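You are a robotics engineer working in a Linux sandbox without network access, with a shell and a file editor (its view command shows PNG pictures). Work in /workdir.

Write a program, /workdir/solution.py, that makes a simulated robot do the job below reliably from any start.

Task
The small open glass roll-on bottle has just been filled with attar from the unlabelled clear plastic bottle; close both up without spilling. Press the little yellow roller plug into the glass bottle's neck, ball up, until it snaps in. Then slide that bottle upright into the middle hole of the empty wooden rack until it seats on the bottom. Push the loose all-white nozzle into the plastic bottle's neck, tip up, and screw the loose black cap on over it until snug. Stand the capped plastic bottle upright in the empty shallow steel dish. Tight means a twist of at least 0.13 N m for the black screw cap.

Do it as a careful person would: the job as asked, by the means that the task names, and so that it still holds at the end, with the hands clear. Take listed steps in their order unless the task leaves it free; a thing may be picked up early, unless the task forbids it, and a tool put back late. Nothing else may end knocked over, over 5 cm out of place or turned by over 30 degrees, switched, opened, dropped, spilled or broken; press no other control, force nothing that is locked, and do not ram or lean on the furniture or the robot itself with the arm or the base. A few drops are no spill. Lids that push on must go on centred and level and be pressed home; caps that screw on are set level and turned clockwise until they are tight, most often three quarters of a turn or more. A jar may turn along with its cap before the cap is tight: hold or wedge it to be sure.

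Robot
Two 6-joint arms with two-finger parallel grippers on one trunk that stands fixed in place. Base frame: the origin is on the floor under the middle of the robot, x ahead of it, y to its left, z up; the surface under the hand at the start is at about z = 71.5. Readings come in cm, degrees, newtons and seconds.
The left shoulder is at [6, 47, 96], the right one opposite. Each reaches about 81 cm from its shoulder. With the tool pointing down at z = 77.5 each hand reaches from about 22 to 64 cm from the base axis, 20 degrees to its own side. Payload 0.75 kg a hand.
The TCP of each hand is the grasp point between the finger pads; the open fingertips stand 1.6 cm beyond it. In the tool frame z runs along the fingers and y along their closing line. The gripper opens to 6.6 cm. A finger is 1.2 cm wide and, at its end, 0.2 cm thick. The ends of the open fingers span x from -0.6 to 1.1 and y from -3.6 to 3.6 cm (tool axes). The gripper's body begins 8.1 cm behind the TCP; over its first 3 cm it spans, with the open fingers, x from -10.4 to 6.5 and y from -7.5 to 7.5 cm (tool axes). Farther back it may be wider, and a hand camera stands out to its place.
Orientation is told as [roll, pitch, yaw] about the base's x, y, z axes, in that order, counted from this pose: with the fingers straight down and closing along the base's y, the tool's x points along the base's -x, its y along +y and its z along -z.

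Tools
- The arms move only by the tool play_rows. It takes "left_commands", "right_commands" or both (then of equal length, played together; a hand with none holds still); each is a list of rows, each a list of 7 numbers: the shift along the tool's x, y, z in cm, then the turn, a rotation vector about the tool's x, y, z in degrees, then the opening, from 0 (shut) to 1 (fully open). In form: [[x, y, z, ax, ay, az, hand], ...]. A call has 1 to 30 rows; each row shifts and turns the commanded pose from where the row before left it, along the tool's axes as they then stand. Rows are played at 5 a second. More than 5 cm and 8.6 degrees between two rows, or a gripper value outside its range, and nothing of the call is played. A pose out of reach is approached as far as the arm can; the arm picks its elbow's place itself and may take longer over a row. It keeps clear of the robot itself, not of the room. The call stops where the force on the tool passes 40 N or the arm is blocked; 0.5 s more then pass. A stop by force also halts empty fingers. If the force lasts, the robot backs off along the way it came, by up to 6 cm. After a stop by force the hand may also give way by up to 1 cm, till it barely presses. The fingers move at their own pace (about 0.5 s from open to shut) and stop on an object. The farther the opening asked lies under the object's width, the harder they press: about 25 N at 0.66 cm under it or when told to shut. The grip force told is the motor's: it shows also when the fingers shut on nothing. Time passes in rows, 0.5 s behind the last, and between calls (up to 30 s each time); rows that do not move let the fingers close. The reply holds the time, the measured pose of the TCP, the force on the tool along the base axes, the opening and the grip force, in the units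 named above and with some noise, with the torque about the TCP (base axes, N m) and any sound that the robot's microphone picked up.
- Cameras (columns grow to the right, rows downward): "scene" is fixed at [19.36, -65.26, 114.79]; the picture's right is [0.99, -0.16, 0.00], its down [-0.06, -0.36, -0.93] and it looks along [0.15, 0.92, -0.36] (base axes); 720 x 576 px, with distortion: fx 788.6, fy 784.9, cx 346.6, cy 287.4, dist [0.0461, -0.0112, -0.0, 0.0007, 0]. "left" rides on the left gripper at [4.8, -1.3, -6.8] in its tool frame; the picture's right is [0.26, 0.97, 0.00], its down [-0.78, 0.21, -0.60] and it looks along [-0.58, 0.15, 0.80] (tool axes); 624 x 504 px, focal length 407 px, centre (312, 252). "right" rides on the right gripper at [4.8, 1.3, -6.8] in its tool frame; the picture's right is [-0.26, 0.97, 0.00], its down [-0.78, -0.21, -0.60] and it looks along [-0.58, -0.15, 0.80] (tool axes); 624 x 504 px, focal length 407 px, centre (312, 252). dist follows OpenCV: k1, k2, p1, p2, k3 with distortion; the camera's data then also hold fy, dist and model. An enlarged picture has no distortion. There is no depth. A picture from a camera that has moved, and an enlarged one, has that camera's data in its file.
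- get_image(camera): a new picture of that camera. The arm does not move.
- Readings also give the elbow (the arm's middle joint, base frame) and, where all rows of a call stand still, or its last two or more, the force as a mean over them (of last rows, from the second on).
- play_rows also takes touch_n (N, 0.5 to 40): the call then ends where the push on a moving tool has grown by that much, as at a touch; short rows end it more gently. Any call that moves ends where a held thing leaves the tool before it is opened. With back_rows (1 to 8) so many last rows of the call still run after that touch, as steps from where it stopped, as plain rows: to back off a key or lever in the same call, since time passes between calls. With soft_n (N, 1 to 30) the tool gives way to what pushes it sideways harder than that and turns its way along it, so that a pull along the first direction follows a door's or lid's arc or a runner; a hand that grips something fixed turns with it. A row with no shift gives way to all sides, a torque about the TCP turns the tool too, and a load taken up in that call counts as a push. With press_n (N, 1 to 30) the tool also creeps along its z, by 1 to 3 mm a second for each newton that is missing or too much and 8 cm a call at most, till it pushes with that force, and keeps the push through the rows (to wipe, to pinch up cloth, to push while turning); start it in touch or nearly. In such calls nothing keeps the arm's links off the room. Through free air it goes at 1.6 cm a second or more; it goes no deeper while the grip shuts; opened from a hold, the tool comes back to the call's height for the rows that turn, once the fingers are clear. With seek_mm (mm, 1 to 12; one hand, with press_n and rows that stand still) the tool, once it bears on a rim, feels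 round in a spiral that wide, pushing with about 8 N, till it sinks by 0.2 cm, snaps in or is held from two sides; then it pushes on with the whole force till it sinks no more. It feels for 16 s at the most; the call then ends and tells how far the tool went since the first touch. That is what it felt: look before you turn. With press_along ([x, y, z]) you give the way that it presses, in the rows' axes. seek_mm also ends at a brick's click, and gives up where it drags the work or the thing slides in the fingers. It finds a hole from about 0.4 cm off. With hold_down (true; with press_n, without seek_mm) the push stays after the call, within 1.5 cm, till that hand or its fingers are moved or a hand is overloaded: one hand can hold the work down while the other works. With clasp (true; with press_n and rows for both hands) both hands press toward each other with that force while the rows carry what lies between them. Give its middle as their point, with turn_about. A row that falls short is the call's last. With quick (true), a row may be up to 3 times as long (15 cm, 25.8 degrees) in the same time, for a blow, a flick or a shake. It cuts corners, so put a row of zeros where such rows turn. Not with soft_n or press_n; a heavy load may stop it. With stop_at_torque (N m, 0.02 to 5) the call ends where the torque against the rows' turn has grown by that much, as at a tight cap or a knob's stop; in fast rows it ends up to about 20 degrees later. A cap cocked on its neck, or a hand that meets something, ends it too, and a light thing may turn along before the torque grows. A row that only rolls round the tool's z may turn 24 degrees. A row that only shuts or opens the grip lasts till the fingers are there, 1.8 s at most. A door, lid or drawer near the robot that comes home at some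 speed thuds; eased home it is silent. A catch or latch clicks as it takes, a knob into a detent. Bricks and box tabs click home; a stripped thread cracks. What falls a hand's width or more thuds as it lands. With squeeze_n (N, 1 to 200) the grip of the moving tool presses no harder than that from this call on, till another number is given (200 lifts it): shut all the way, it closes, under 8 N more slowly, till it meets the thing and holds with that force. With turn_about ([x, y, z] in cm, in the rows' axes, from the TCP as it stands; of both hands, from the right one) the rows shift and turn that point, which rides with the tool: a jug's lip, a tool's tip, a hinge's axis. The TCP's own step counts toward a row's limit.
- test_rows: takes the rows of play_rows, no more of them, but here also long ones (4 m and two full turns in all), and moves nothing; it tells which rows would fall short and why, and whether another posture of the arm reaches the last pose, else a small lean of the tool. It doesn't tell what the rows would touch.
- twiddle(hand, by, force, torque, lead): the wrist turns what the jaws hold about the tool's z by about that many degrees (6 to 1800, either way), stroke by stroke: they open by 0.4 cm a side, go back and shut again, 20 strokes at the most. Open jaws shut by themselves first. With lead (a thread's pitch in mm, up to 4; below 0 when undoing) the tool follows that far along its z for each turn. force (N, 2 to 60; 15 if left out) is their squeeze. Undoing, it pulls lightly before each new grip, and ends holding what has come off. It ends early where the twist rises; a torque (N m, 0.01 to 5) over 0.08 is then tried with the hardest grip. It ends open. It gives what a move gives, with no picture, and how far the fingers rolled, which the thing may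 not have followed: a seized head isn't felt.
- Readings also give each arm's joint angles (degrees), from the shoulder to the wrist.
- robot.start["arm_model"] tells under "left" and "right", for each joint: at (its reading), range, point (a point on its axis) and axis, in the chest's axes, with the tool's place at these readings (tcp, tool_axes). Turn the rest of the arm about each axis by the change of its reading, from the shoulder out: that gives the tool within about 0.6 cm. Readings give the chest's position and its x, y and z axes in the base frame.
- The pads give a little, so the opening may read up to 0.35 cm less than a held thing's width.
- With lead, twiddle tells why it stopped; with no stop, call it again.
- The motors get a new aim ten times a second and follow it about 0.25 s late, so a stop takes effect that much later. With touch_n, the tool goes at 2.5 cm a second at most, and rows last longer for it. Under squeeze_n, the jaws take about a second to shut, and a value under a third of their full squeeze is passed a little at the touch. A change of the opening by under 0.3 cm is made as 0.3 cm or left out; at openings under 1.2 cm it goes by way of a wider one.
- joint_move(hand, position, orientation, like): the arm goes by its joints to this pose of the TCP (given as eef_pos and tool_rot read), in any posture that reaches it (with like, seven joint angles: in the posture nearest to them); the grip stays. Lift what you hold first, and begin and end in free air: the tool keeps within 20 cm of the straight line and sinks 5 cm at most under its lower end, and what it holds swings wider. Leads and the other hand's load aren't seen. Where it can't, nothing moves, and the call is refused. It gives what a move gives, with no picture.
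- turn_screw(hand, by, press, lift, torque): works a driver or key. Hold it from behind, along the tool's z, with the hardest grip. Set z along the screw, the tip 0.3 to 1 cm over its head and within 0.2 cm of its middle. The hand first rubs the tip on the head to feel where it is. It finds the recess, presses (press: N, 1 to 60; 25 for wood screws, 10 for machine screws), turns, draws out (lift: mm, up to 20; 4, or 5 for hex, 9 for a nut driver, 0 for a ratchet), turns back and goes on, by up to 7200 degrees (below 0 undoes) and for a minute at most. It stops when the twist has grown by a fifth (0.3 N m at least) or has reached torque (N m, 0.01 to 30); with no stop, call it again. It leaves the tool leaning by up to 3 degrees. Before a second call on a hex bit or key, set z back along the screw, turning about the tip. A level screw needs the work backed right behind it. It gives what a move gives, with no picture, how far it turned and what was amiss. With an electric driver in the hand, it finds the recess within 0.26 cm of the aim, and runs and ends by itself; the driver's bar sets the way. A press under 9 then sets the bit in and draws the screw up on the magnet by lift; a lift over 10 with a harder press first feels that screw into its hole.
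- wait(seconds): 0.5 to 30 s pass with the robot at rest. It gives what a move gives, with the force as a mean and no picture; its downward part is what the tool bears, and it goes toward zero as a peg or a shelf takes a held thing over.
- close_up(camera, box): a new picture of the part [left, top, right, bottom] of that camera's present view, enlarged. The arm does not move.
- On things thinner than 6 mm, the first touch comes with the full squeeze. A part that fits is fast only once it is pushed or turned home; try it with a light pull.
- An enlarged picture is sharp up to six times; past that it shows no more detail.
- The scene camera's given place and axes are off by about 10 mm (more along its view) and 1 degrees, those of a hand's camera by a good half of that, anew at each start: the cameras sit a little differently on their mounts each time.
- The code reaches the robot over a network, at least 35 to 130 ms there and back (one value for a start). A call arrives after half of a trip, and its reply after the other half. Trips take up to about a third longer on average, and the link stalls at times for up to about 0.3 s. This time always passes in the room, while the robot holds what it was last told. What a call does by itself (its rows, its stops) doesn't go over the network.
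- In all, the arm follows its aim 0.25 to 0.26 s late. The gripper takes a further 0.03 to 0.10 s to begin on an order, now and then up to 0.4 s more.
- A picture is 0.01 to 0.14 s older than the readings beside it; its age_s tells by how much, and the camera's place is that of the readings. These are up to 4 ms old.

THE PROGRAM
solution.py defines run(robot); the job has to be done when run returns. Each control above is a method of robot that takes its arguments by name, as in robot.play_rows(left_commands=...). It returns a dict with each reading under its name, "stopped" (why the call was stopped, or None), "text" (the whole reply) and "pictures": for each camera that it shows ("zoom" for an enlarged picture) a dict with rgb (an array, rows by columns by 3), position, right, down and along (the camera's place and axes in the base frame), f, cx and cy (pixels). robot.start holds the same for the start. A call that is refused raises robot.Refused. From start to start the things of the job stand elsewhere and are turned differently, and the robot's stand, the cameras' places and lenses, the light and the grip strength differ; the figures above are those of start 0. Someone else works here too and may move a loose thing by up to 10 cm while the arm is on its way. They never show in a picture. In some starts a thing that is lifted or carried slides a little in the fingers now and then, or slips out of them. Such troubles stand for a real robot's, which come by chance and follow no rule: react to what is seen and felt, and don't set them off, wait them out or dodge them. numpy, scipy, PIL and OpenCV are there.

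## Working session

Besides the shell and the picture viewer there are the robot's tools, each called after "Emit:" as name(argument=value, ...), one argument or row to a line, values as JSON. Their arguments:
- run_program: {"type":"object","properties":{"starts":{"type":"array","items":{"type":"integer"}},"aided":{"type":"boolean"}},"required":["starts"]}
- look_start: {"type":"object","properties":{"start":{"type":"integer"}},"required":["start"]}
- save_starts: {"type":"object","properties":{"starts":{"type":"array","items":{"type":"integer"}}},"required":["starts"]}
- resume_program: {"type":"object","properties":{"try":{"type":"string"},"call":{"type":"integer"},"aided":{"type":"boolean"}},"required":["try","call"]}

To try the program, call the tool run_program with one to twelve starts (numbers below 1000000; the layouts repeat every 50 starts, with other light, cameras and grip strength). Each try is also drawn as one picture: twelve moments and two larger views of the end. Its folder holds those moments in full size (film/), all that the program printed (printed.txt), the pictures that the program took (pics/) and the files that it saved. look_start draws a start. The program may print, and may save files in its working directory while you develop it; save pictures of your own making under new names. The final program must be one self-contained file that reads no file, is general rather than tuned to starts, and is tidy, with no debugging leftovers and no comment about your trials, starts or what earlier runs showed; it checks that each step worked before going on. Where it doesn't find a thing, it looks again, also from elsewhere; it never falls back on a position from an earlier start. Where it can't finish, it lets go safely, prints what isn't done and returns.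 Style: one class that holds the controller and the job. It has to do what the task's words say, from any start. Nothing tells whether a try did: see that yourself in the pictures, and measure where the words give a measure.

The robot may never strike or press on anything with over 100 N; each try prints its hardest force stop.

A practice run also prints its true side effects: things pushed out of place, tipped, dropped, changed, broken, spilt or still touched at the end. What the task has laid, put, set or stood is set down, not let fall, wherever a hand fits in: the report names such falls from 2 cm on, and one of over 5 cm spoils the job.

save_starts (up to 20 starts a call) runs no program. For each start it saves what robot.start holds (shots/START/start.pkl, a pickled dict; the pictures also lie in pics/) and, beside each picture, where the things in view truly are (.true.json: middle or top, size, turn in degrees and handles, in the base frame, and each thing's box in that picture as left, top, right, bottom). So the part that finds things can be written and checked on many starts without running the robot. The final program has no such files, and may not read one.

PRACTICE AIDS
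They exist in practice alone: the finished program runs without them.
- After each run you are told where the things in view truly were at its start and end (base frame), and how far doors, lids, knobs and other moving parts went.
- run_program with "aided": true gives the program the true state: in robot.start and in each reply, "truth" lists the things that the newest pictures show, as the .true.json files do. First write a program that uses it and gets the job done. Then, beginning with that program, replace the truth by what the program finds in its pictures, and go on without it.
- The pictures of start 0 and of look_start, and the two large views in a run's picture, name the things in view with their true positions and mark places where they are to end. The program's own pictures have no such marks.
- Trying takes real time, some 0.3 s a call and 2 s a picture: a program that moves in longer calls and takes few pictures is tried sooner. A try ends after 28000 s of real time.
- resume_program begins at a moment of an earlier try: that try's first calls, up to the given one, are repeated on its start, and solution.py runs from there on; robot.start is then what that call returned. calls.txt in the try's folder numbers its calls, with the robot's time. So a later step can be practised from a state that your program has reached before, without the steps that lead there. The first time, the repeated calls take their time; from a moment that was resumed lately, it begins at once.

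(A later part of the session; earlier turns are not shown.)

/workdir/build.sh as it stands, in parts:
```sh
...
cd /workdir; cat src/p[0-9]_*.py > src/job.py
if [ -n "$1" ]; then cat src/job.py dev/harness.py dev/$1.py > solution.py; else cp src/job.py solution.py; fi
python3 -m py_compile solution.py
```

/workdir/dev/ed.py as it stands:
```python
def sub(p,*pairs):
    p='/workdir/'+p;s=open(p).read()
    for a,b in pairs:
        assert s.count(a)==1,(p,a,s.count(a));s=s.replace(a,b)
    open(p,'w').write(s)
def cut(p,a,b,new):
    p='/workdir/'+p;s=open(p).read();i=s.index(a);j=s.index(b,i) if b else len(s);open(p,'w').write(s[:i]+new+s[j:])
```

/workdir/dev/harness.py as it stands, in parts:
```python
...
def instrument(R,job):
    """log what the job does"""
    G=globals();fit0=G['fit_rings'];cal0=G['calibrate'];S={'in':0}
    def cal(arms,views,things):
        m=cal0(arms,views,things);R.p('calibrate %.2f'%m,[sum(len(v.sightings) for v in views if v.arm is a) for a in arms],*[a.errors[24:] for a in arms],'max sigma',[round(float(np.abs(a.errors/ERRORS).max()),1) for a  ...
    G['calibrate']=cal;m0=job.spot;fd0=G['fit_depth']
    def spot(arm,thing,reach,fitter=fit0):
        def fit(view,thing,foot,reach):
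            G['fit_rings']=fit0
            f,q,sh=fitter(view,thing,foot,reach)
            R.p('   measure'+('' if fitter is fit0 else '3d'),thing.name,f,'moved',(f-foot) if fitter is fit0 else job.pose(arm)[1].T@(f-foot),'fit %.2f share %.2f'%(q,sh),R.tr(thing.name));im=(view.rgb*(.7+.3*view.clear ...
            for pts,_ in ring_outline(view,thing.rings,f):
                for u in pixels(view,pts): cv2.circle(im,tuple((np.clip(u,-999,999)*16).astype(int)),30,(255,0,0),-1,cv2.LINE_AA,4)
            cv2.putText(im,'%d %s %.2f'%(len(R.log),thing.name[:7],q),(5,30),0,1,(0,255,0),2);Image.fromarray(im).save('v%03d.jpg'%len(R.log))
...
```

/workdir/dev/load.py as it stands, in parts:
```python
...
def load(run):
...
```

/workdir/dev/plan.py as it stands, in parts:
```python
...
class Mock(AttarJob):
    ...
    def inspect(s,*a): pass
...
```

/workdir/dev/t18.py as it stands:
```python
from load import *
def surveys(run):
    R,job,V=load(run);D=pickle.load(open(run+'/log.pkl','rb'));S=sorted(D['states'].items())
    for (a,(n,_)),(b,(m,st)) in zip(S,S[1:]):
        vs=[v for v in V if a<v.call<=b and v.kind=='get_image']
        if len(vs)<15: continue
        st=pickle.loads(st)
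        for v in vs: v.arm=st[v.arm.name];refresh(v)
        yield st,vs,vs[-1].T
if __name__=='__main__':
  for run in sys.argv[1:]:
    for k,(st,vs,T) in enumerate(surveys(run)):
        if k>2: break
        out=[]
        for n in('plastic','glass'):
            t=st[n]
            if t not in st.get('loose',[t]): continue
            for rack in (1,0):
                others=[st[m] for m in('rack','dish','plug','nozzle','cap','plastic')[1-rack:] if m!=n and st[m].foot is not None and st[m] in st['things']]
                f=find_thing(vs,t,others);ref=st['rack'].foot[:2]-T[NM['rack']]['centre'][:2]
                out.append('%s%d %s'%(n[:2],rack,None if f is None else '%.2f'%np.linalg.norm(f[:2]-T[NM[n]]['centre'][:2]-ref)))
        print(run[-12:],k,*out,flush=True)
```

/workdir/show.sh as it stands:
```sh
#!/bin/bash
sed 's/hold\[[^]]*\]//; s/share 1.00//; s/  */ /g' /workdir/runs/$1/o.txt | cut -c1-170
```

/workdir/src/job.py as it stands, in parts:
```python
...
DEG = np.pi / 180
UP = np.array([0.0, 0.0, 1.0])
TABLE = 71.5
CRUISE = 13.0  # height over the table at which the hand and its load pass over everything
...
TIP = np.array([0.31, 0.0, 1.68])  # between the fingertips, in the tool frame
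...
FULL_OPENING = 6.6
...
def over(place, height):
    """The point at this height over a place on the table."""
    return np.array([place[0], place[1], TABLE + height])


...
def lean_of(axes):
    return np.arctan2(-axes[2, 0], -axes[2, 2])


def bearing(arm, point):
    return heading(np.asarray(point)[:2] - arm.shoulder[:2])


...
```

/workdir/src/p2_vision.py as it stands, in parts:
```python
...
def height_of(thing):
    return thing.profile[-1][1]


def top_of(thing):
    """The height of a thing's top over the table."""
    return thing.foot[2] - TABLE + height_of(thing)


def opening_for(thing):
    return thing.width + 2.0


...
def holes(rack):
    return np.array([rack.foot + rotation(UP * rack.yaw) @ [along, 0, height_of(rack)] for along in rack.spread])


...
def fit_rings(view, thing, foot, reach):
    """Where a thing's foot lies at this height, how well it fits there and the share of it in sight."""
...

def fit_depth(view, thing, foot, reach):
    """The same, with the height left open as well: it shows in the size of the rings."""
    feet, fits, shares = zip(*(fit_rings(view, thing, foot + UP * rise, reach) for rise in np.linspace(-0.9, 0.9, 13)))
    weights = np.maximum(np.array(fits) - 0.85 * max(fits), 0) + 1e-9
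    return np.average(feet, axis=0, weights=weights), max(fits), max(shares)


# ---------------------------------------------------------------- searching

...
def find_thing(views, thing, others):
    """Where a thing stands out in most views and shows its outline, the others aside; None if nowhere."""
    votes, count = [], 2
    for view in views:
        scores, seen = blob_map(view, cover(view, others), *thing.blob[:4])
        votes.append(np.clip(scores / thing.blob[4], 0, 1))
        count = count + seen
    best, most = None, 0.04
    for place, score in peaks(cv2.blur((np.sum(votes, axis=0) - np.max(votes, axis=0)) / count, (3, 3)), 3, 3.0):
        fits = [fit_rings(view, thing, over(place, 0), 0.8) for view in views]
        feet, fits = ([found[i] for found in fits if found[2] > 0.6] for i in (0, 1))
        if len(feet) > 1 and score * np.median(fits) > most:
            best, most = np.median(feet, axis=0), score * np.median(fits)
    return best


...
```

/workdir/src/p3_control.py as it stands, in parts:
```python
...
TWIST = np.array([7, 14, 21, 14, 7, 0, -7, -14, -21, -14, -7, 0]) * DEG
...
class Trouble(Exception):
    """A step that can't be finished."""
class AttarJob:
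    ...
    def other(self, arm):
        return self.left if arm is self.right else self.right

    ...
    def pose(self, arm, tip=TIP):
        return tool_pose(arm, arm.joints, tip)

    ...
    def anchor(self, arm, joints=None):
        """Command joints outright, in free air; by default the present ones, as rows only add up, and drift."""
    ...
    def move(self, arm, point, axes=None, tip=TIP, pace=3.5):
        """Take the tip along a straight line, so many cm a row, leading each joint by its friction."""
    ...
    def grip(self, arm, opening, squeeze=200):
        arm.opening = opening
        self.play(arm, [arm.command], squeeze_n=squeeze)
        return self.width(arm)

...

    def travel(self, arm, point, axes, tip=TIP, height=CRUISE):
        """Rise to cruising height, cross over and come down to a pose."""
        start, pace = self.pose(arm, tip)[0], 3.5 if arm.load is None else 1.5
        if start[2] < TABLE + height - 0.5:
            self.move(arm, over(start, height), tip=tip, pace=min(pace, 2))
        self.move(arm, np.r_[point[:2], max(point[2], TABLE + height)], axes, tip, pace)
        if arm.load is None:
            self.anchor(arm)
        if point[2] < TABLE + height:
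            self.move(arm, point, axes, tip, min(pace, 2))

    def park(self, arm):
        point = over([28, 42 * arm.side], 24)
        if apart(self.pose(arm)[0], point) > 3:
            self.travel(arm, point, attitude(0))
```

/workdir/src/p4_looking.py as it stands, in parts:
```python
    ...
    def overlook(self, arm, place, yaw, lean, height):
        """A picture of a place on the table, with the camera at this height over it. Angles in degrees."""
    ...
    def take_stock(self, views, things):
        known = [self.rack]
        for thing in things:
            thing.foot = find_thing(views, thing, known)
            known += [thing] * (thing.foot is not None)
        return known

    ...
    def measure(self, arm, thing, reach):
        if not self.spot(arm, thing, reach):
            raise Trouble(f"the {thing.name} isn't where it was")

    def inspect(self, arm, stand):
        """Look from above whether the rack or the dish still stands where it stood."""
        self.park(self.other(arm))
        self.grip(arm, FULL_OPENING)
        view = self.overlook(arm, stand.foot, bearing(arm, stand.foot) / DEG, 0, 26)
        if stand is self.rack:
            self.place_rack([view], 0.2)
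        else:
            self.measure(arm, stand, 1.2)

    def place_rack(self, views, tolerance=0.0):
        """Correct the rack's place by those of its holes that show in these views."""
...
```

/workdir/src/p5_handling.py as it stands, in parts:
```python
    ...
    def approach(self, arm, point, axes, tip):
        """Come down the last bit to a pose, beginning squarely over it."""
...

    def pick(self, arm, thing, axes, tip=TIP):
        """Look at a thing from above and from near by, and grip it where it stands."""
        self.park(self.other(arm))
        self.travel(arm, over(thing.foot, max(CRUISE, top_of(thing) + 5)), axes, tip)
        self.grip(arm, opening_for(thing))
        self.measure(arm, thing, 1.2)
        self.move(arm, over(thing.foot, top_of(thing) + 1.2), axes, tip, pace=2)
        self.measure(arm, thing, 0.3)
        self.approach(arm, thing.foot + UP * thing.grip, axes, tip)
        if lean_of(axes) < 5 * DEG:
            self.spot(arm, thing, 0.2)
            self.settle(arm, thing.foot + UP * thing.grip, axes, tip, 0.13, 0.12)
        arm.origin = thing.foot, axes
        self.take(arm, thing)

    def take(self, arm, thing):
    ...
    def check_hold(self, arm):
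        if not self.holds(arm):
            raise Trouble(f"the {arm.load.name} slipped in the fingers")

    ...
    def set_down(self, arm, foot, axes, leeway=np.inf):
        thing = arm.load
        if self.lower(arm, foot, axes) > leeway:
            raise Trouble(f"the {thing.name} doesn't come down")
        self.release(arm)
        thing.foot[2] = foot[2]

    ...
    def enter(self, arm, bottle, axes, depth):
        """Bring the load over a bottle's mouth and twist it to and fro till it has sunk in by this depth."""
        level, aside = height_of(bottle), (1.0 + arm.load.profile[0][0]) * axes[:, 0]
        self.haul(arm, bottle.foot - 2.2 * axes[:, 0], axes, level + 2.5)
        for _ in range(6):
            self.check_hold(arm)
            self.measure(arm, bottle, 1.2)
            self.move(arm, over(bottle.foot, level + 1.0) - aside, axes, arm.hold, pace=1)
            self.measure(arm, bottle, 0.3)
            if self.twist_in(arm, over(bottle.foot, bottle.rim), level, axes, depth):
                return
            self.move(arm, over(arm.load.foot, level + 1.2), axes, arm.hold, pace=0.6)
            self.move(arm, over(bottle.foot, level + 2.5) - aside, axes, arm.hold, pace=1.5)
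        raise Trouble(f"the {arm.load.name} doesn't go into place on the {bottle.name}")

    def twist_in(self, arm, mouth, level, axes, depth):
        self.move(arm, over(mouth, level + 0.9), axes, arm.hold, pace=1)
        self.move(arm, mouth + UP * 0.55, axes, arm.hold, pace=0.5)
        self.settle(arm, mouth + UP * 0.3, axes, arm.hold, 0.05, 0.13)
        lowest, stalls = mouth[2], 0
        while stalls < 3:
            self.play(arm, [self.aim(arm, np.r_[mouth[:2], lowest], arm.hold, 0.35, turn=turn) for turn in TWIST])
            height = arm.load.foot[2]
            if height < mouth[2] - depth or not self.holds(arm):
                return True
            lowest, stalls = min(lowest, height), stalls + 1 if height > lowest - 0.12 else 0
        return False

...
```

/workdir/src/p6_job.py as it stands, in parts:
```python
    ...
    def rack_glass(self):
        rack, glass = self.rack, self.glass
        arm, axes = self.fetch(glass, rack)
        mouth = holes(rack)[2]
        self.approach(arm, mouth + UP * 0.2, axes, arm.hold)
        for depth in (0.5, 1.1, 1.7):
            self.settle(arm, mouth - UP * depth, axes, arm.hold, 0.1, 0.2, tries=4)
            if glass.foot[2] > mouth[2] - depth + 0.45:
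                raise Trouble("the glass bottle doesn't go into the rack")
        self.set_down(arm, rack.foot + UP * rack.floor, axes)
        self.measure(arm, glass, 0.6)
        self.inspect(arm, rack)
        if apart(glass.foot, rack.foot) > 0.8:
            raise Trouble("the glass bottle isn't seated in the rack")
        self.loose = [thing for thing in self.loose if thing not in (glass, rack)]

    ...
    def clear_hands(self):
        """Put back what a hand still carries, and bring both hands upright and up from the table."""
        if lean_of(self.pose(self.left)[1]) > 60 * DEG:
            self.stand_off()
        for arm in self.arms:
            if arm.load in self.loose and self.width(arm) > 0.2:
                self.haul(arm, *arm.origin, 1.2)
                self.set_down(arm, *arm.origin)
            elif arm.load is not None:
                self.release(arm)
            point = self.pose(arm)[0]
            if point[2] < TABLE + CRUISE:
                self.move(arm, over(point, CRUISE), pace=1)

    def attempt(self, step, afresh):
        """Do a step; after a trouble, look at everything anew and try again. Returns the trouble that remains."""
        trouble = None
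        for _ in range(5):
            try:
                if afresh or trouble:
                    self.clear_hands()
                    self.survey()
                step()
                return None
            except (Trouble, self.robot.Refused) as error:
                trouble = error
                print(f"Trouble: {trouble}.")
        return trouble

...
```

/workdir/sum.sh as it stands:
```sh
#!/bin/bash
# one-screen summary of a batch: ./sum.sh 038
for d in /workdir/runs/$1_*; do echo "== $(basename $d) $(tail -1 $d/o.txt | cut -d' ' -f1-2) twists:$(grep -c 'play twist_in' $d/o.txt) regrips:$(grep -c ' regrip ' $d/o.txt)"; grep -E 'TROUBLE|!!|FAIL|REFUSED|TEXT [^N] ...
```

View /workdir/m1.png

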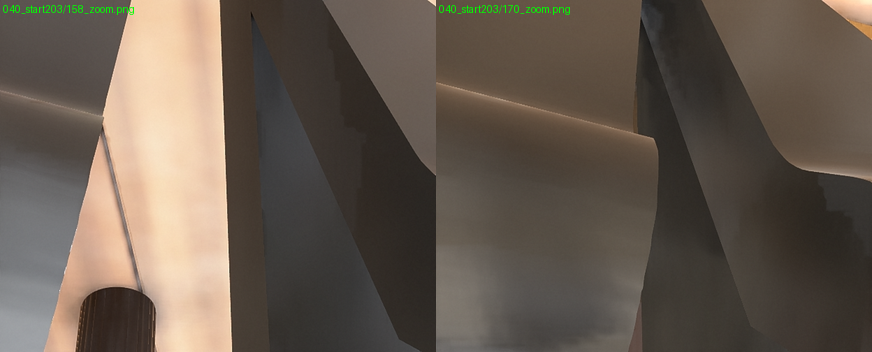

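```bash
cd /workdir/dev
python3 - <<'E'
from ed import *
cut('src/p2_vision.py','def fit_depth','# ---------------------------------------------------------------- searching','')
sub('src/p2_vision.py',('''        fits = [fit_rings(view, thing, over(place, 0), 0.8) for view in views]
        feet, fits = ([found[i] for found in fits if found[2] > 0.6] for i in (0, 1))
        if len(feet) > 1 and score * np.median(fits) > most:
            best, most = np.median(feet, axis=0), score * np.median(fits)
''','''        found = [fit_rings(view, thing, over(place, 0), 0.8) for view in views]
        found = sorted(([*foot, fit] for foot, fit, share in found if share > 0.6), key=lambda row: -row[3])
        if len(found) > 1:
            *foot, fit = np.median(found[:len(found) // 2 + 1], axis=0)
            if score * fit > most:
                best, most = np.array(foot), score * fit
'''))
sub('src/p4_looking.py',('''            thing.foot = find_thing(views, thing, known)
''','''            thing.foot = find_thing(views, thing, known[height_of(thing) > height_of(self.rack):])
'''),
('''    def inspect(self, arm, stand):
        """Look from above whether the rack or the dish still stands where it stood."""
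        self.park(self.other(arm))
        self.grip(arm, FULL_OPENING)
        view = self.overlook(arm, stand.foot, bearing(arm, stand.foot) / DEG, 0, 26)
        if stand is self.rack:
            self.place_rack([view], 0.2)
        else:
            self.measure(arm, stand, 1.2)
''','''    def inspect(self, arm, thing):
        """Look from above whether a thing still stands where it stood."""
        self.park(self.other(arm))
        self.grip(arm, FULL_OPENING)
        view = self.overlook(arm, thing.foot, bearing(arm, thing.foot) / DEG, 0, 26)
        if thing is self.rack:
            self.place_rack([view], 0.2)
        else:
            self.measure(arm, thing, 1.2)
'''))
cut('src/p3_control.py','    def travel(','    def park(','''    def rise(self, arm, height, tip=TIP):
        """See to it that the tip is at least this high over the table."""
        for _ in range(3):
            start = self.pose(arm, tip)[0]
            if start[2] < TABLE + height - 0.4:
                self.move(arm, over(start, height), tip=tip, pace=1.5)

    def travel(self, arm, point, axes, tip=TIP, height=CRUISE):
        """Rise to cruising height, cross over and come down to a pose."""
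        pace = 3.5 if arm.load is None else 1.5
        self.rise(arm, height, tip)
        self.move(arm, np.r_[point[:2], max(point[2], TABLE + height)], axes, tip, pace)
        if arm.load is None:
            self.anchor(arm)
        if point[2] < TABLE + height:
            self.move(arm, point, axes, tip, min(pace, 2))

''')
cut('src/p5_handling.py','    def pick(','        self.approach(arm, thing.foot + UP * thing.grip','''    def pick(self, arm, thing, axes, tip=TIP):
        """Look at a thing from above and from near by, and grip it where it stands."""
        ray = axes @ (TIP - arm.eye) - UP * 1.2
        blind = thing.foot[0] - ray[0] / ray[2] * top_of(thing) < self.edge + 0.5  # the floor would lie behind it
        if blind:
            self.inspect(arm, thing)
        self.park(self.other(arm))
        self.travel(arm, over(thing.foot, max(CRUISE, top_of(thing) + 5)), axes, tip)
        self.grip(arm, opening_for(thing))
        if not blind:
            self.measure(arm, thing, 1.2)
        self.move(arm, over(thing.foot, top_of(thing) + 1.2), axes, tip, pace=2)
        if not blind:
            self.measure(arm, thing, 0.3)
''')
sub('src/p5_handling.py',('if lean_of(axes) < 5 * DEG:','if lean_of(axes) < 5 * DEG and not blind:'),
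('''            if self.twist_in(arm, over(bottle.foot, bottle.rim), level, axes, depth):
                return
            self.move(arm, over(arm.load.foot, level + 1.2), axes, arm.hold, pace=0.6)
''','''            self.move(arm, over(bottle.foot, level + 0.9), axes, arm.hold, pace=1)
            if self.twist_in(arm, over(bottle.foot, bottle.rim), axes, depth, TWIST):
                return
            self.move(arm, over(arm.load.foot, level + 1.2), axes, arm.hold, pace=0.6)
'''),
('''    def twist_in(self, arm, mouth, level, axes, depth):
        self.move(arm, over(mouth, level + 0.9), axes, arm.hold, pace=1)
''','''    def twist_in(self, arm, mouth, axes, depth, turns):
        """Rest the load on a mouth and twist it to and fro. Returns whether it has sunk in by this depth."""
'''),('turn=turn) for turn in TWIST]','turn=turn) for turn in turns]'),
('''"""Bring the load over a bottle's mouth and twist it to and fro till it has sunk in by this depth."""''','''"""Bring the load over a bottle's mouth, look at that from near by, and get the load into it by this depth."""'''))
cut('src/p6_job.py','        mouth = holes(rack)[2]','        self.set_down(arm, rack.foot','''        for _ in range(5):
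            if self.twist_in(arm, holes(rack)[2], axes, 1.0, TWIST / 3):
                break
            self.rise(arm, height_of(rack) + 1.2, arm.hold)
        else:
            raise Trouble("the glass bottle doesn't go into the rack")
        self.check_hold(arm)
''')
sub('src/p6_job.py',('''            point = self.pose(arm)[0]
            if point[2] < TABLE + CRUISE:
                self.move(arm, over(point, CRUISE), pace=1)
''','''            self.rise(arm, CRUISE)
'''))
sub('dev/harness.py',(";fd0=G['fit_depth']",""))
E
cd ..; ./build.sh x_a; cd dev; python3 t18.py ../runs/039_start2{16,28,03}; python3 plan.py 16 3 9 2>&1 | tail -3
```

```text
039_start216 0 pl1 0.24 pl0 0.24 gl1 0.29 gl0 0.29
039_start216 1 pl1 0.10 pl0 0.10 gl1 0.27 gl0 0.27
039_start216 2 pl1 0.06 pl0 0.06 gl1 0.25 gl0 0.25
039_start228 0 pl1 0.16 pl0 0.19 gl1 0.20 gl0 0.20
039_start228 1 pl1 None pl0 0.12 gl1 0.04 gl0 0.04
039_start228 2 pl1 None pl0 0.09 gl1 0.04 gl0 0.04
039_start203 0 pl1 0.26 pl0 0.26 gl1 0.39 gl0 0.39
039_start203 1 pl1 0.21 pl0 0.21 gl1 0.19 gl0 0.19
039_start203 2 pl1 0.22 pl0 0.22 gl1 0.20 gl0 0.20
16 R:gla^35>(28,-1)h1 L[plu] L:gla>(48,11)h4 L:pla>(28,2)h1 L[noz] R[cap] R:pla>(43,-16)h2 1s
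3 R:gla^10>(35,2)h3 L[plu] L:gla^10>(48,6)h4 L[noz] R[cap] R:pla>(44,-11)h2 1s
9 R:gla>(27,-2)h1 L[plu] L:gla^20>(53,6)h10 R:pla>(32,0)h1 L[noz] R[cap] R:pla>(48,-13)h2 1s
```

Emit:
run_program(
  starts=[208,228,216,215,218,224,226,232],
  aided=true,
)

```text
start 208: the program ran to its end; ended at 610 s after 457 calls; force stops 0; side effects: vial/roller was not pressed home; picture: runs/041_start208/film.png
truly, at the start (base frame, cm): roller plug middle [48.0, 11.0, 72.3], turned -90.0 degrees; roll-on bottle middle [35.5, 8.8, 74.8], turned -27.0 degrees; third rack hole top [58.0, 11.0, 72.3], turned -90.0 degrees; plain plastic bottle middle [31.8, -7.1, 76.1], turned -168.0 degrees; steel drip dish middle [54.5, -6.0, 72.4], turned -90.0 degrees; white nozzle middle [43.0, 15.0, 72.6], turned -90.0 degrees; black screw cap middle [43.0, -11.0, 72.8], turned -90.0 degrees; bottle rack middle [58.0, 11.0, 73.0], turned -90.0 degrees; felt pen middle [61.4, 26.1, 71.9], turned 8.0 degrees
truly, at the end (base frame, cm): roller plug middle [37.2, 7.5, 72.2], turned -90.0 degrees; roll-on bottle middle [35.5, 8.8, 74.8], turned -28.0 degrees; third rack hole top [58.0, 11.0, 72.3], turned -90.0 degrees; plain plastic bottle middle [31.8, -7.1, 76.1], turned -168.0 degrees; steel drip dish middle [54.5, -6.0, 72.4], turned -90.0 degrees; tester card middle [41.0, -50.0, 71.5], turned -90.0 degrees; white nozzle middle [43.0, 15.0, 72.6], turned -90.0 degrees; black screw cap middle [43.0, -11.0, 72.8], turned -90.0 degrees; kitchen scale tare button middle [59.9, -61.0, 73.4], slid to -0.0 (shut 0.0, open 0.2); small glass beaker middle [64.0, -28.0, 74.4], turned -90.0 degrees; sponge middle [66.0, -39.5, 72.8]; felt pen middle [61.4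, 26.1, 71.9], turned 8.0 degrees
truly, parts that move: syringe plunger slides from 0 (shut) to 58 (open) mm: -0 at the start, -0 to -0 on the way, -0 at the end; kitchen scale tare button slides from 0 (shut) to 2 (open) mm: -0 at the start, -0 to -0 on the way, -0 at the end
Trouble: the left hand was stopped on its way.
Trouble: the plug isn't where it was.
Trouble: the plug isn't where it was.
Trouble: the plug isn't where it was.
Trouble: the plug isn't where it was.
Not done: pressing the roller plug in, racking the glass bottle, pressing the nozzle in, screwing the cap on, tightening the cap, standing the bottle in the dish.

start 228: the program ran to its end; ended at 648 s after 536 calls; force stops 0; side effects: none; picture: runs/041_start228/film.png
truly, at the start (base frame, cm): roller plug middle [43.0, 6.0, 72.3], turned -90.0 degrees; roll-on bottle middle [37.8, -2.9, 74.8], turned -152.0 degrees; third rack hole top [53.0, 6.0, 72.3], turned -90.0 degrees; plain plastic bottle middle [45.5, -1.5, 76.1], turned -119.0 degrees; steel drip dish middle [49.5, -11.0, 72.4], turned -90.0 degrees; white nozzle middle [38.0, 10.0, 72.6], turned -90.0 degrees; black screw cap middle [38.0, -16.0, 72.8], turned -90.0 degrees; bottle rack middle [53.0, 6.0, 73.0], turned -90.0 degrees; felt pen middle [56.4, 21.1, 71.9], turned 8.0 degrees; syringe plunger middle [63.4, 20.3, 72.4], slid to -0.0 (shut 0.0, open 5.8); syringe middle [63.6, 22.2, 72.4], turned -96.0 degrees; tester card middle [58.0, -19.0, 71.5], turned -95.0 degrees; small glass beaker middle [59.0, -33.0, 74.4], turned -90.0 degrees; gold cap middle [56.0, 48.1, 73.0], turned -90.0 degrees; steel cap dish middle [57.5, 46.0, 72.3], turned -90.0 degrees
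truly, at the end (base frame, cm): roller plug middle [53.1, 6.1, 78.9], turned -176.0 degrees; roll-on bottle middle [53.1, 6.1, 75.6], turned -132.0 degrees; third rack hole top [53.0, 6.1, 72.3], turned -90.0 degrees; plain plastic bottle middle [49.8, -10.9, 76.5], turned 108.0 degrees; steel drip dish middle [49.5, -11.0, 72.4], turned -90.0 degrees; tester card middle [36.0, -55.0, 71.5], turned -90.0 degrees; small glass beaker middle [59.0, -33.0, 74.4], turned -90.0 degrees; black screw cap middle [49.8, -10.9, 81.2], turned -176.0 degrees; sponge middle [61.0, -44.5, 72.8]; felt pen middle [56.4, 21.1, 71.9], turned 8.0 degrees
truly, parts that move: syringe plunger slides from 0 (shut) to 58 (open) mm: -0 at the start, -0 to -0 on the way, -0 at the end; kitchen scale tare button slides from 0 (shut) to 2 (open) mm: -0 at the start, -0 to -0 on the way, -0 at the end

start 216: the program ran to its end; ended at 781 s after 611 calls; force stops 1, the hardest at 59 N; side effects: spilled 7 ml or g; something was spilt; picture: runs/041_start216/film.png
truly, at the start (base frame, cm): roller plug middle [38.0, 11.0, 72.3], turned -90.0 degrees; roll-on bottle middle [20.6, -2.3, 74.8], turned 57.0 degrees; third rack hole top [48.0, 11.0, 72.3], turned -90.0 degrees; plain plastic bottle middle [26.4, 6.7, 76.1], turned -23.0 degrees; steel drip dish middle [43.6, -16.5, 72.4], turned 74.0 degrees; felt pen middle [51.4, 26.1, 71.9], turned 8.0 degrees; white nozzle middle [33.0, 15.0, 72.6], turned -90.0 degrees; bottle rack middle [48.0, 11.0, 73.0], turned -90.0 degrees; syringe plunger middle [58.4, 25.3, 72.4], slid to -0.0 (shut 0.0, open 5.8); syringe middle [58.6, 27.2, 72.4], turned -96.0 degrees; black screw cap middle [33.0, -11.0, 72.8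], turned -90.0 degrees; gold cap middle [50.0, 50.2, 73.0], turned -90.0 degrees; gold cap middle [52.5, 51.0, 73.0], turned -90.0 degrees; gold cap middle [55.0, 50.2, 73.0], turned -90.0 degrees; steel cap dish middle [52.5, 51.0, 72.3], turned -90.0 degrees; gold cap middle [51.0, 53.1, 73.0], turned -90.0 degrees
truly, at the end (base frame, cm): roller plug middle [28.1, -1.6, 72.1], turned -168.0 degrees; roll-on bottle middle [19.5, 3.5, 72.4], turned 116.0 degrees; third rack hole top [48.0, 11.0, 72.3], turned -90.0 degrees; plain plastic bottle middle [26.4, 6.7, 76.1], turned -23.0 degrees; steel drip dish middle [43.6, -16.5, 72.4], turned 74.0 degrees; tester card middle [31.0, -50.0, 71.5], turned -90.0 degrees; white nozzle middle [33.0, 15.0, 72.6], turned -90.0 degrees; sponge middle [56.0, -39.5, 72.8]; small glass beaker middle [54.0, -28.0, 74.4], turned -90.0 degrees; kitchen scale tare button middle [49.9, -61.0, 73.4], slid to -0.0 (shut 0.0, open 0.2); felt pen middle [51.4, 26.1, 71.9], turned 8.0 degrees; black screw cap middle [33.0, -11.0, 72.8], turned -90.0 degrees; kitchen scale middle [58.5, -55.5, 72.4], turned -90.0 degrees; bottle rack middle [48.0, 11.0, 73.0], turned -90.0 degrees
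truly, parts that move: syringe plunger slides from 0 (shut) to 58 (open) mm: -0 at the start, -0 to -0 on the way, -0 at the end; kitchen scale tare button slides from 0 (shut) to 2 (open) mm: -0 at the start, -0 to -0 on the way, -0 at the end
Trouble: the plug wasn't gripped properly.
Trouble: the plug wasn't gripped properly.
Trouble: the glass bottle isn't to be seen.
Trouble: the glass bottle isn't to be seen.
Trouble: the glass bottle isn't to be seen.
Not done: pressing the roller plug in, racking the glass bottle, pressing the nozzle in, screwing the cap on, tightening the cap, standing the bottle in the dish.

start 215: the program ran to its end; ended at 706 s after 604 calls; force stops 0; side effects: none; picture: runs/041_start215/film.png
truly, at the start (base frame, cm): roller plug middle [38.0, 6.0, 72.3], turned -90.0 degrees; roll-on bottle middle [24.8, 11.9, 74.8], turned -84.0 degrees; third rack hole top [48.0, 6.0, 72.3], turned -90.0 degrees; plain plastic bottle middle [26.4, -4.5, 76.1], turned -24.0 degrees; steel drip dish middle [44.5, -11.0, 72.4], turned -90.0 degrees; black screw cap middle [33.0, -16.0, 72.8], turned -90.0 degrees; white nozzle middle [33.0, 10.0, 72.6], turned -90.0 degrees; tester card middle [53.0, -19.0, 71.5], turned -95.0 degrees; bottle rack middle [48.0, 6.0, 73.0], turned -90.0 degrees; felt pen middle [51.4, 21.1, 71.9], turned 8.0 degrees; small glass beaker middle [54.0, -33.0, 74.4], turned -90.0 degrees; syringe plunger middle [58.4, 20.3, 72.4], slid to -0.0 (shut 0.0, open 5.8); syringe middle [58.6, 22.2, 72.4], turned -96.0 degrees
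truly, at the end (base frame, cm): roller plug middle [47.8, 5.9, 78.9], turned -85.0 degrees; roll-on bottle middle [47.8, 5.9, 75.6], turned -81.0 degrees; third rack hole top [47.8, 6.0, 72.3], turned -90.0 degrees; plain plastic bottle middle [44.6, -11.0, 76.5], turned -170.0 degrees; steel drip dish middle [44.5, -11.0, 72.4], turned -90.0 degrees; tester card middle [31.0, -55.0, 71.5], turned -90.0 degrees; small glass beaker middle [54.0, -33.0, 74.4], turned -90.0 degrees; sponge middle [56.0, -44.5, 72.8]; black screw cap middle [44.6, -11.0, 81.2], turned -179.0 degrees; white nozzle middle [44.6, -11.0, 81.1], turned 86.0 degrees; tester card middle [53.0, -19.0, 71.5], turned -95.0 degrees; kitchen scale middle [58.5, -60.5, 72.4], turned -90.0 degrees
truly, parts that move: syringe plunger slides from 0 (shut) to 58 (open) mm: -0 at the start, -0 to -0 on the way, -0 at the end; kitchen scale tare button slides from 0 (shut) to 2 (open) mm: -0 at the start, -0 to -0 on the way, -0 at the end
Trouble: the right hand was stopped on its way.

start 218: the program ran to its end; ended at 656 s after 549 calls; force stops 0; side effects: none; picture: runs/041_start218/film.png
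truly, at the start (base frame, cm): roller plug middle [43.0, 11.0, 72.3], turned -90.0 degrees; roll-on bottle middle [45.2, 1.6, 74.8], turned 128.0 degrees; third rack hole top [53.0, 11.0, 72.3], turned -90.0 degrees; plain plastic bottle middle [29.7, -13.1, 76.1], turned 154.0 degrees; steel drip dish middle [49.5, -6.0, 72.4], turned -90.0 degrees; white nozzle middle [38.0, 15.0, 72.6], turned -90.0 degrees; black screw cap middle [38.0, -11.0, 72.8], turned -90.0 degrees; bottle rack middle [53.0, 11.0, 73.0], turned -90.0 degrees; felt pen middle [56.4, 26.1, 71.9], turned 8.0 degrees; syringe plunger middle [63.4, 25.4, 72.4], slid to -0.0 (shut 0.0, open 5.8); tester card middle [58.0, -14.0, 71.5], turned -95.0 degrees; syringe middle [63.5, 27.2, 72.4], turned -96.0 degrees; small glass beaker middle [59.0, -28.0, 74.4], turned -90.0 degrees
truly, at the end (base frame, cm): roller plug middle [53.1, 11.0, 78.9], turned -55.0 degrees; roll-on bottle middle [53.1, 11.0, 75.6], turned 149.0 degrees; third rack hole top [53.2, 11.0, 72.3], turned -90.0 degrees; plain plastic bottle middle [49.9, -5.6, 76.5], turned 23.0 degrees; steel drip dish middle [49.5, -6.0, 72.4], turned -90.0 degrees; tester card middle [36.0, -50.0, 71.5], turned -90.0 degrees; kitchen scale tare button middle [54.9, -61.0, 73.4], slid to -0.0 (shut 0.0, open 0.2); felt pen middle [56.4, 26.1, 71.9], turned 8.0 degrees; small glass beaker middle [59.0, -28.0, 74.4], turned -90.0 degrees; sponge middle [61.0, -39.5, 72.8]
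truly, parts that move: syringe plunger slides from 0 (shut) to 58 (open) mm: -0 at the start, -0 to -0 on the way, -0 at the end; kitchen scale tare button slides from 0 (shut) to 2 (open) mm: -0 at the start, -0 to -0 on the way, -0 at the end

start 224: the program ran to its end; ended at 642 s after 515 calls; force stops 0; side effects: none; picture: runs/041_start224/film.png
truly, at the start (base frame, cm): roller plug middle [43.0, 11.0, 72.3], turned -90.0 degrees; roll-on bottle middle [33.1, -5.6, 74.8], turned -93.0 degrees; third rack hole top [53.0, 11.0, 72.3], turned -90.0 degrees; plain plastic bottle middle [31.5, -13.9, 76.1], turned -165.0 degrees; steel drip dish middle [49.5, -6.0, 72.4], turned -90.0 degrees; black screw cap middle [38.0, -11.0, 72.8], turned -90.0 degrees; white nozzle middle [38.0, 15.0, 72.6], turned -90.0 degrees; bottle rack middle [53.0, 11.0, 73.0], turned -90.0 degrees; small glass beaker middle [59.0, -28.0, 74.4], turned -90.0 degrees; tester card middle [58.0, -14.0, 71.5], turned -95.0 degrees; felt pen middle [56.4, 26.1, 71.9], turned 8.0 degrees; sponge middle [61.0, -39.5, 72.8]; small steel funnel middle [69.0, -23.5, 73.5], turned -90.0 degrees; tester card middle [36.0, -50.0, 71.5], turned -90.0 degrees; syringe plunger middle [63.4, 25.3, 72.4], slid to -0.0 (shut 0.0, open 5.8); syringe middle [63.6, 27.2, 72.4], turned -96.0 degrees
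truly, at the end (base frame, cm): roller plug middle [53.1, 11.1, 78.9], turned -69.0 degrees; roll-on bottle middle [53.1, 11.1, 75.6], turned -68.0 degrees; third rack hole top [53.1, 11.0, 72.3], turned -90.0 degrees; plain plastic bottle middle [49.7, -6.0, 76.5], turned 52.0 degrees; steel drip dish middle [49.5, -6.0, 72.4], turned -90.0 degrees; tester card middle [36.0, -50.0, 71.5], turned -90.0 degrees; small glass beaker middle [59.0, -28.0, 74.4], turned -90.0 degrees; kitchen scale tare button middle [54.9, -61.0, 73.4], slid to -0.0 (shut 0.0, open 0.2); sponge middle [61.0, -39.5, 72.8]; felt pen middle [56.4, 26.1, 71.9], turned 8.0 degrees; black screw cap middle [49.7, -6.0, 81.2], turned 173.0 degrees; kitchen scale middle [63.5, -55.5, 72.4], turned -90.0 degrees
truly, parts that move: syringe plunger slides from 0 (shut) to 58 (open) mm: -0 at the start, -0 to -0 on the way, -0 at the end; kitchen scale tare button slides from 0 (shut) to 2 (open) mm: -0 at the start, -0 to -0 on the way, -0 at the end

start 226: the program ran to its end; ended at 569 s after 501 calls; force stops 0; side effects: none; picture: runs/041_start226/film.png
truly, at the start (base frame, cm): roller plug middle [38.0, 6.0, 72.3], turned -90.0 degrees; roll-on bottle middle [24.6, 10.4, 74.8], turned 154.0 degrees; third rack hole top [48.0, 6.0, 72.3], turned -90.0 degrees; plain plastic bottle middle [35.6, 0.7, 76.1], turned -14.0 degrees; steel drip dish middle [44.5, -11.0, 72.4], turned -90.0 degrees; white nozzle middle [33.0, 10.0, 72.6], turned -90.0 degrees; black screw cap middle [33.0, -16.0, 72.8], turned -90.0 degrees; bottle rack middle [48.0, 6.0, 73.0], turned -90.0 degrees; felt pen middle [51.4, 21.1, 71.9], turned 8.0 degrees; syringe plunger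 middle [58.4, 20.4, 72.4], slid to -0.0 (shut 0.0, open 5.8); syringe middle [58.5, 22.2, 72.4], turned -96.0 degrees
truly, at the end (base frame, cm): roller plug middle [48.2, 5.9, 78.9], turned 5.0 degrees; roll-on bottle middle [48.2, 5.9, 75.6], turned 174.0 degrees; third rack hole top [48.1, 5.8, 72.3], turned -90.0 degrees; plain plastic bottle middle [44.6, -11.0, 76.5], turned -47.0 degrees; steel drip dish middle [44.5, -11.0, 72.4], turned -90.0 degrees; tester card middle [31.0, -55.0, 71.5], turned -90.0 degrees; small glass beaker middle [54.0, -33.0, 74.4], turned -90.0 degrees; sponge middle [56.0, -44.5, 72.8]; black screw cap middle [44.6, -11.0, 81.2], turned -175.0 degrees; felt pen middle [51.4, 21.1, 71.9], turned 8.0 degrees; tester card middle [53.0, -19.0, 71.5], turned -95.0 degrees; kitchen scale middle [58.5, -60.5, 72.4], turned -90.0 degrees; syringe middle [58.5, 22.2, 72.4], turned -96.0 degrees
truly, parts that move: syringe plunger slides from 0 (shut) to 58 (open) mm: -0 at the start, -0 to -0 on the way, -0 at the end; kitchen scale tare button slides from 0 (shut) to 2 (open) mm: -0 at the start, -0 to -0 on the way, -0 at the end

start 232: the program ran to its end; ended at 570 s after 471 calls; force stops 0; side effects: none; picture: runs/041_start232/film.png
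truly, at the start (base frame, cm): roller plug middle [38.0, 11.0, 72.3], turned -90.0 degrees; roll-on bottle middle [24.9, 1.5, 74.8], turned -141.0 degrees; third rack hole top [48.0, 11.0, 72.3], turned -90.0 degrees; plain plastic bottle middle [31.1, -17.4, 76.1], turned -58.0 degrees; steel drip dish middle [44.5, -6.0, 72.4], turned -90.0 degrees; white nozzle middle [33.0, 15.0, 72.6], turned -90.0 degrees; bottle rack middle [48.0, 11.0, 73.0], turned -90.0 degrees; black screw cap middle [33.0, -11.0, 72.8], turned -90.0 degrees; felt pen middle [51.4, 26.1, 71.9], turned 8.0 degrees; small glass beaker middle [54.0, -28.0, 74.4], turned -90.0 degrees; tester card middle [53.0, -14.0, 71.5], turned -95.0 degrees; syringe plunger middle [58.4, 25.3, 72.4], slid to -0.0 (shut 0.0, open 5.8); syringe middle [58.6, 27.2, 72.4], turned -96.0 degrees
truly, at the end (base frame, cm): roller plug middle [47.9, 10.8, 78.9], turned 172.0 degrees; roll-on bottle middle [47.9, 10.8, 75.6], turned 22.0 degrees; third rack hole top [47.8, 11.0, 72.3], turned -90.0 degrees; plain plastic bottle middle [44.5, -6.0, 76.5], turned 174.0 degrees; steel drip dish middle [44.5, -6.0, 72.4], turned -90.0 degrees; tester card middle [31.0, -50.0, 71.5], turned -90.0 degrees; sponge middle [56.0, -39.5, 72.8]; small glass beaker middle [54.0, -28.0, 74.4], turned -90.0 degrees; kitchen scale tare button middle [49.9, -61.0, 73.4], slid to -0.0 (shut 0.0, open 0.2); felt pen middle [51.4, 26.1, 71.9], turned 8.0 degrees; kitchen scale middle [58.5, -55.5, 72.4], turned -90.0 degrees; black screw cap middle [44.5, -6.0, 81.2], turned -178.0 degrees; syringe middle [58.6, 27.2, 72.4], turned -96.0 degrees; syringe plunger middle [58.4, 25.3, 72.4], slid to -0.0 (shut 0.0, open 5.8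); bottle rack middle [47.8, 11.0, 73.0], turned -90.0 degrees; tester card middle [53.0, -14.0, 71.5], turned -95.0 degrees
truly, parts that move: syringe plunger slides from 0 (shut) to 58 (open) mm: -0 at the start, -0 to -0 on the way, -0 at the end; kitchen scale tare button slides from 0 (shut) to 2 (open) mm: -0 at the start, -0 to -0 on the way, -0 at the end
```

```bash
cd /workdir; ./sum.sh 041 5; ./show.sh 041_start216 | sed -n 9,75p | grep -v 'play settle' | cut -c1-150
```

```text
== 041_start208 #457 t610 twists:0 regrips:0
#119 t142 TEXT stopped in row 2 (left hand): the held thing left the tool; the commanded pose is now the measured one 
#119 t142 TROUBLE plug_glass the left hand was stopped on its way move:648 < enter:1044 < press_in:1073 < plug_glass:1139
#206 t258 TROUBLE plug_glass the plug isn't where it was measure:824 < pick:934 < bring:1017 < within_reach:1133 < plug_glass:1137
#289 t372 TROUBLE plug_glass the plug isn't where it was measure:824 < pick:934 < bring:1017 < within_reach:1133 < plug_glass:1137
#372 t488 TROUBLE plug_glass the plug isn't where it was measure:824 < pick:934 < bring:1017 < within_reach:1133 < plug_glass:1137
== 041_start215 #604 t706 twists:21 regrips:1
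#277 t309 TEXT stopped in row 4 (right hand): the held thing left the tool; the commanded pose is now the measured one 
#277 t309 TROUBLE fit_nozzle the right hand was stopped on its way move:648 < travel:711 < haul:990 < bring:1018 < fit_nozzle:1160
#374 t427 !!SLID nozzle -0.58 [29.72 -4.36 82.94] nozz[29.8, -4.5, 83.4]/1 w0.37 F[-14.6, 31.0, -2.1] Mz0.01
#397 t447 !!SLID nozzle 0.26 [28.88 -2.46 80.86] nozz[28.9, -2.6, 81.7]/8 w0.48 F[-4.2, 9.2, 21.7] Mz-0.04
== 041_start216 #611 t781 twists:2 regrips:3
#147 t188 !!SLID plug -0.26 [29.94 -3.92 80.62] plug[29.7, -3.8, 81.2]/0 w0.87 F[-10.9, 25.7, -0.6] Mz0.04
#164 t203 TEXT stopped in row 1 (left hand): the held thing left the tool; the commanded pose is now the measured one 
#185 t224 TROUBLE plug_glass the plug wasn't gripped properly take:957 < regrip:1103 < press_in:1085 < plug_glass:1139
#344 t416 !!MOVED glass [28.8 -1.9 74.8] glas[19.7, 3.2, 72.4]/90 [28.94 -1.89 78.52] [28.11 42.19 96.27]
#351 t424 TEXT stopped in row 3 (right hand): the force on the tool passed its limit at 59 N (the readings are from after the stop); the commanded pos
== 041_start218 #549 t656 twists:20 regrips:1
== 041_start224 #515 t642 twists:13 regrips:2
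#170 t212 TEXT stopped in row 4 (left hand): the held thing left the tool; the commanded pose is now the measured one 
== 041_start226 #501 t569 twists:11 regrips:1
== 041_start228 #536 t648 twists:15 regrips:1
#518 t628 !!SLID plastic -0.44 [ 49.29 -11.38 74.68] plas[49.6, -11.0, 78.8]/0 w2.43 F[-17.7, -14.9, -0.5] Mz-0.06
== 041_start232 #471 t570 twists:7 regrips:1
#78 t100 pick right glass bottle yaw147/lean35
#87 t120 measure glass bottle [20.83 -2.59 71.5 ] moved [-0.07 -0.08 0. ] fit 0.77 glas[20.6, -2.3, 74.8]/0
#93 t129 /settle True [20.82 -2.63 76.46] w3.70 F[-1.1, 0.3, -1.8] Mz0.07
#98 t133 /settle True [20.81 -2.59 75.54] w3.70 F[-6.6, -9.5, -0.2] Mz0.03
#100 t135 /take [20.85 -2.56 71.5 ] glas[20.6, -2.2, 74.8]/0 w1.73 F[-4.7, -7.6, 0.3] Mz0.01
#100 t135 haul right [29. -2. 71.5] yaw93/lean35 1.20
#102 t138 set_down right [29. -2. 71.5] yaw93/lean35
#104 t141 play lower [28.96 -2.05 71.52] glas[28.9, -1.9, 74.8]/2 w1.73 F[-1.1, -2.5, 7.0] Mz0.08
#105 t142 play let_go [28.95 -2. 71.53] glas[28.9, -1.9, 74.8]/2 w1.73 F[3.3, 5.1, -6.0] Mz-0.02
#107 t145 /release [29.1 -2.02 79.9 ] w3.73 F[0.2, 1.9, -9.9] Mz-0.08
#107 t145 pick left plug yaw-48/lean0
#115 t157 measure plug [38.24 10.88 71.5 ] moved [-0.01 -0.05 0. ] fit 0.75 plug[38.0, 11.0, 72.3]/0
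#118 t160 measure plug [38.18 10.83 71.5 ] moved [-0.06 -0.06 0. ] fit 0.86 plug[38.0, 11.0, 72.3]/0
#121 t163 /settle True [38.23 10.83 73.31] w2.90 F[6.5, -6.7, -1.2] Mz0.04
#137 t176 /settle False [38.4 10.64 72.71] w2.90 F[-7.8, 7.3, -1.7] Mz0.07
#139 t178 measure plug [38.19 10.83 71.5 ] moved [0. 0. 0.] fit 0.87 plug[38.0, 11.0, 72.3]/0
#143 t181 /settle True [38.11 10.77 72.57] w2.90 F[-1.7, 1.6, -2.8] Mz-0.03
#145 t183 /take [38.11 10.76 71.5 ] plug[37.9, 10.9, 72.3]/2 w0.87 F[4.9, -6.2, -0.2] Mz0.07
#145 t183 enter left glass bottle yaw-65/lean0 0.30
#145 t183 haul left [29.89 -4.07 71.5 ] yaw-65/lean0 9.10
#147 t188 !!SLID plug -0.26 [29.94 -3.92 80.62] plug[29.7, -3.8, 81.2]/0 w0.87 F[-10.9, 25.7, -0.6] Mz0.04
#149 t190 measure glass bottle [28.99 -2.03 71.5 ] moved [0.03 0.05 0. ] fit 0.63 glas[28.8, -1.9, 74.8]/0
#152 t192 measure glass bottle [28.98 -2.02 71.5 ] moved [-0.01 0.01 0. ] fit 0.66 glas[28.8, -1.9, 74.8]/0
#164 t203 TEXT stopped in row 1 (left hand): the held thing left the tool; the commanded pose is now the measured one 
#169 t207 /settle False [28.92 -1.97 78.47] plug[37.1, -2.4, 72.3]/179 w0.00 F[-1.3, 3.9, 0.2] Mz0.01
#170 t210 play twist_in [28.8 -1.69 77.37] plug[37.1, -2.4, 72.3]/179 w0.00 F[-3.6, 6.0, 2.9] Mz0.02
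#170 t210 regrip left glass bottle 0.00 5.93
#171 t211 play let_go [28.81 -1.65 77.36] plug[37.1, -2.4, 72.3]/179 w0.00 F[0.2, -2.9, -0.4] Mz-0.02
#173 t214 play roll [28.81 -1.58 78.44] w2.90 F[0.9, -0.9, -0.4] Mz0.02
#175 t215 measure plug [28.86 -1.91 77.43] moved [ 0.04 -0.36 0. ] fit 0.22 plug[37.1, -2.4, 72.3]/179
#180 t219 /settle True [28.72 -1.25 78.57] w2.90 F[-2.7, 5.4, -4.3] Mz-0.00
#183 t222 play let_go [28.9 -1.53 77.52] plug[37.1, -2.4, 72.3]/179 w0.00 F[-5.0, 8.6, -2.9] Mz0.01
#185 t224 /release [28.84 -1.38 80.87] w2.90 F[0.1, -0.5, -9.3] Mz-0.00
#185 t224 TROUBLE plug_glass the plug wasn't gripped properly take:957 < regrip:1103 < press_in:1085 < plug_glass:1139
#185 t224 clear_hands
#186 t225 survey
#264 t328 calibrate 0.20 [21, 27] [-0.01 0.07 0.02] [ 0.06 -0.07 -0. ] max sigma [2.3, 1.7]
#264 t328 stock dish [ 0.63 -0.02] plug [ 0.44 -0.15] nozz [ 0.27 -0.17] cap [ 0.51 -0.18]
#264 t328 calibrate 0.33 [51, 53] [-0.06 0.08 0.01] [ 0.11 -0.01 0.02] max sigma [2.6, 1.7]
#264 t328 calibrate 0.29 [51, 53] [-0.06 0.07 0.01] [ 0.11 -0.01 0.02] max sigma [2.6, 1.7]
#264 t328 stock dish [0.46 0.1 ] plug [0.35 0.02] nozz [ 0.2 -0.02] cap [ 0.38 -0.09] plas [ 0.29 -0. ] glas [ 0.29 -0.02]
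#264 t328 plug_glass
#264 t328 pick right plug yaw55/lean0
#271 t348 measure plug [37.44 -2.37 71.5 ] moved [-0.01 0.01 0. ] fit 0.66 plug[37.1, -2.4, 72.3]/179
#274 t351 measure plug [37.41 -2.41 71.5 ] moved [-0.03 -0.04 0. ] fit 0.55 plug[37.1, -2.4, 72.3]/179
#280 t356 /settle True [37.39 -2.47 73.16] w2.90 F[10.5, 13.7, -1.7] Mz0.02
#296 t369 /settle True [37.43 -2.46 72.49] w2.90 F[12.0, 15.2, -4.0] Mz-0.05
#298 t370 measure plug [37.39 -2.4 71.5 ] moved [-0.02 0.01 0. ] fit 0.55 plug[37.1, -2.4, 72.3]/179
#301 t372 /settle True [37.38 -2.5 72.6 ] w2.90 F[1.1, 3.2, -1.8] Mz-0.02
#303 t374 /take [37.42 -2.42 71.5 ] plug[37.2, -2.5, 72.3]/177 w0.78 F[-4.5, -7.2, -0.5] Mz-0.03
#303 t374 enter right glass bottle yaw63/lean0 0.30
```

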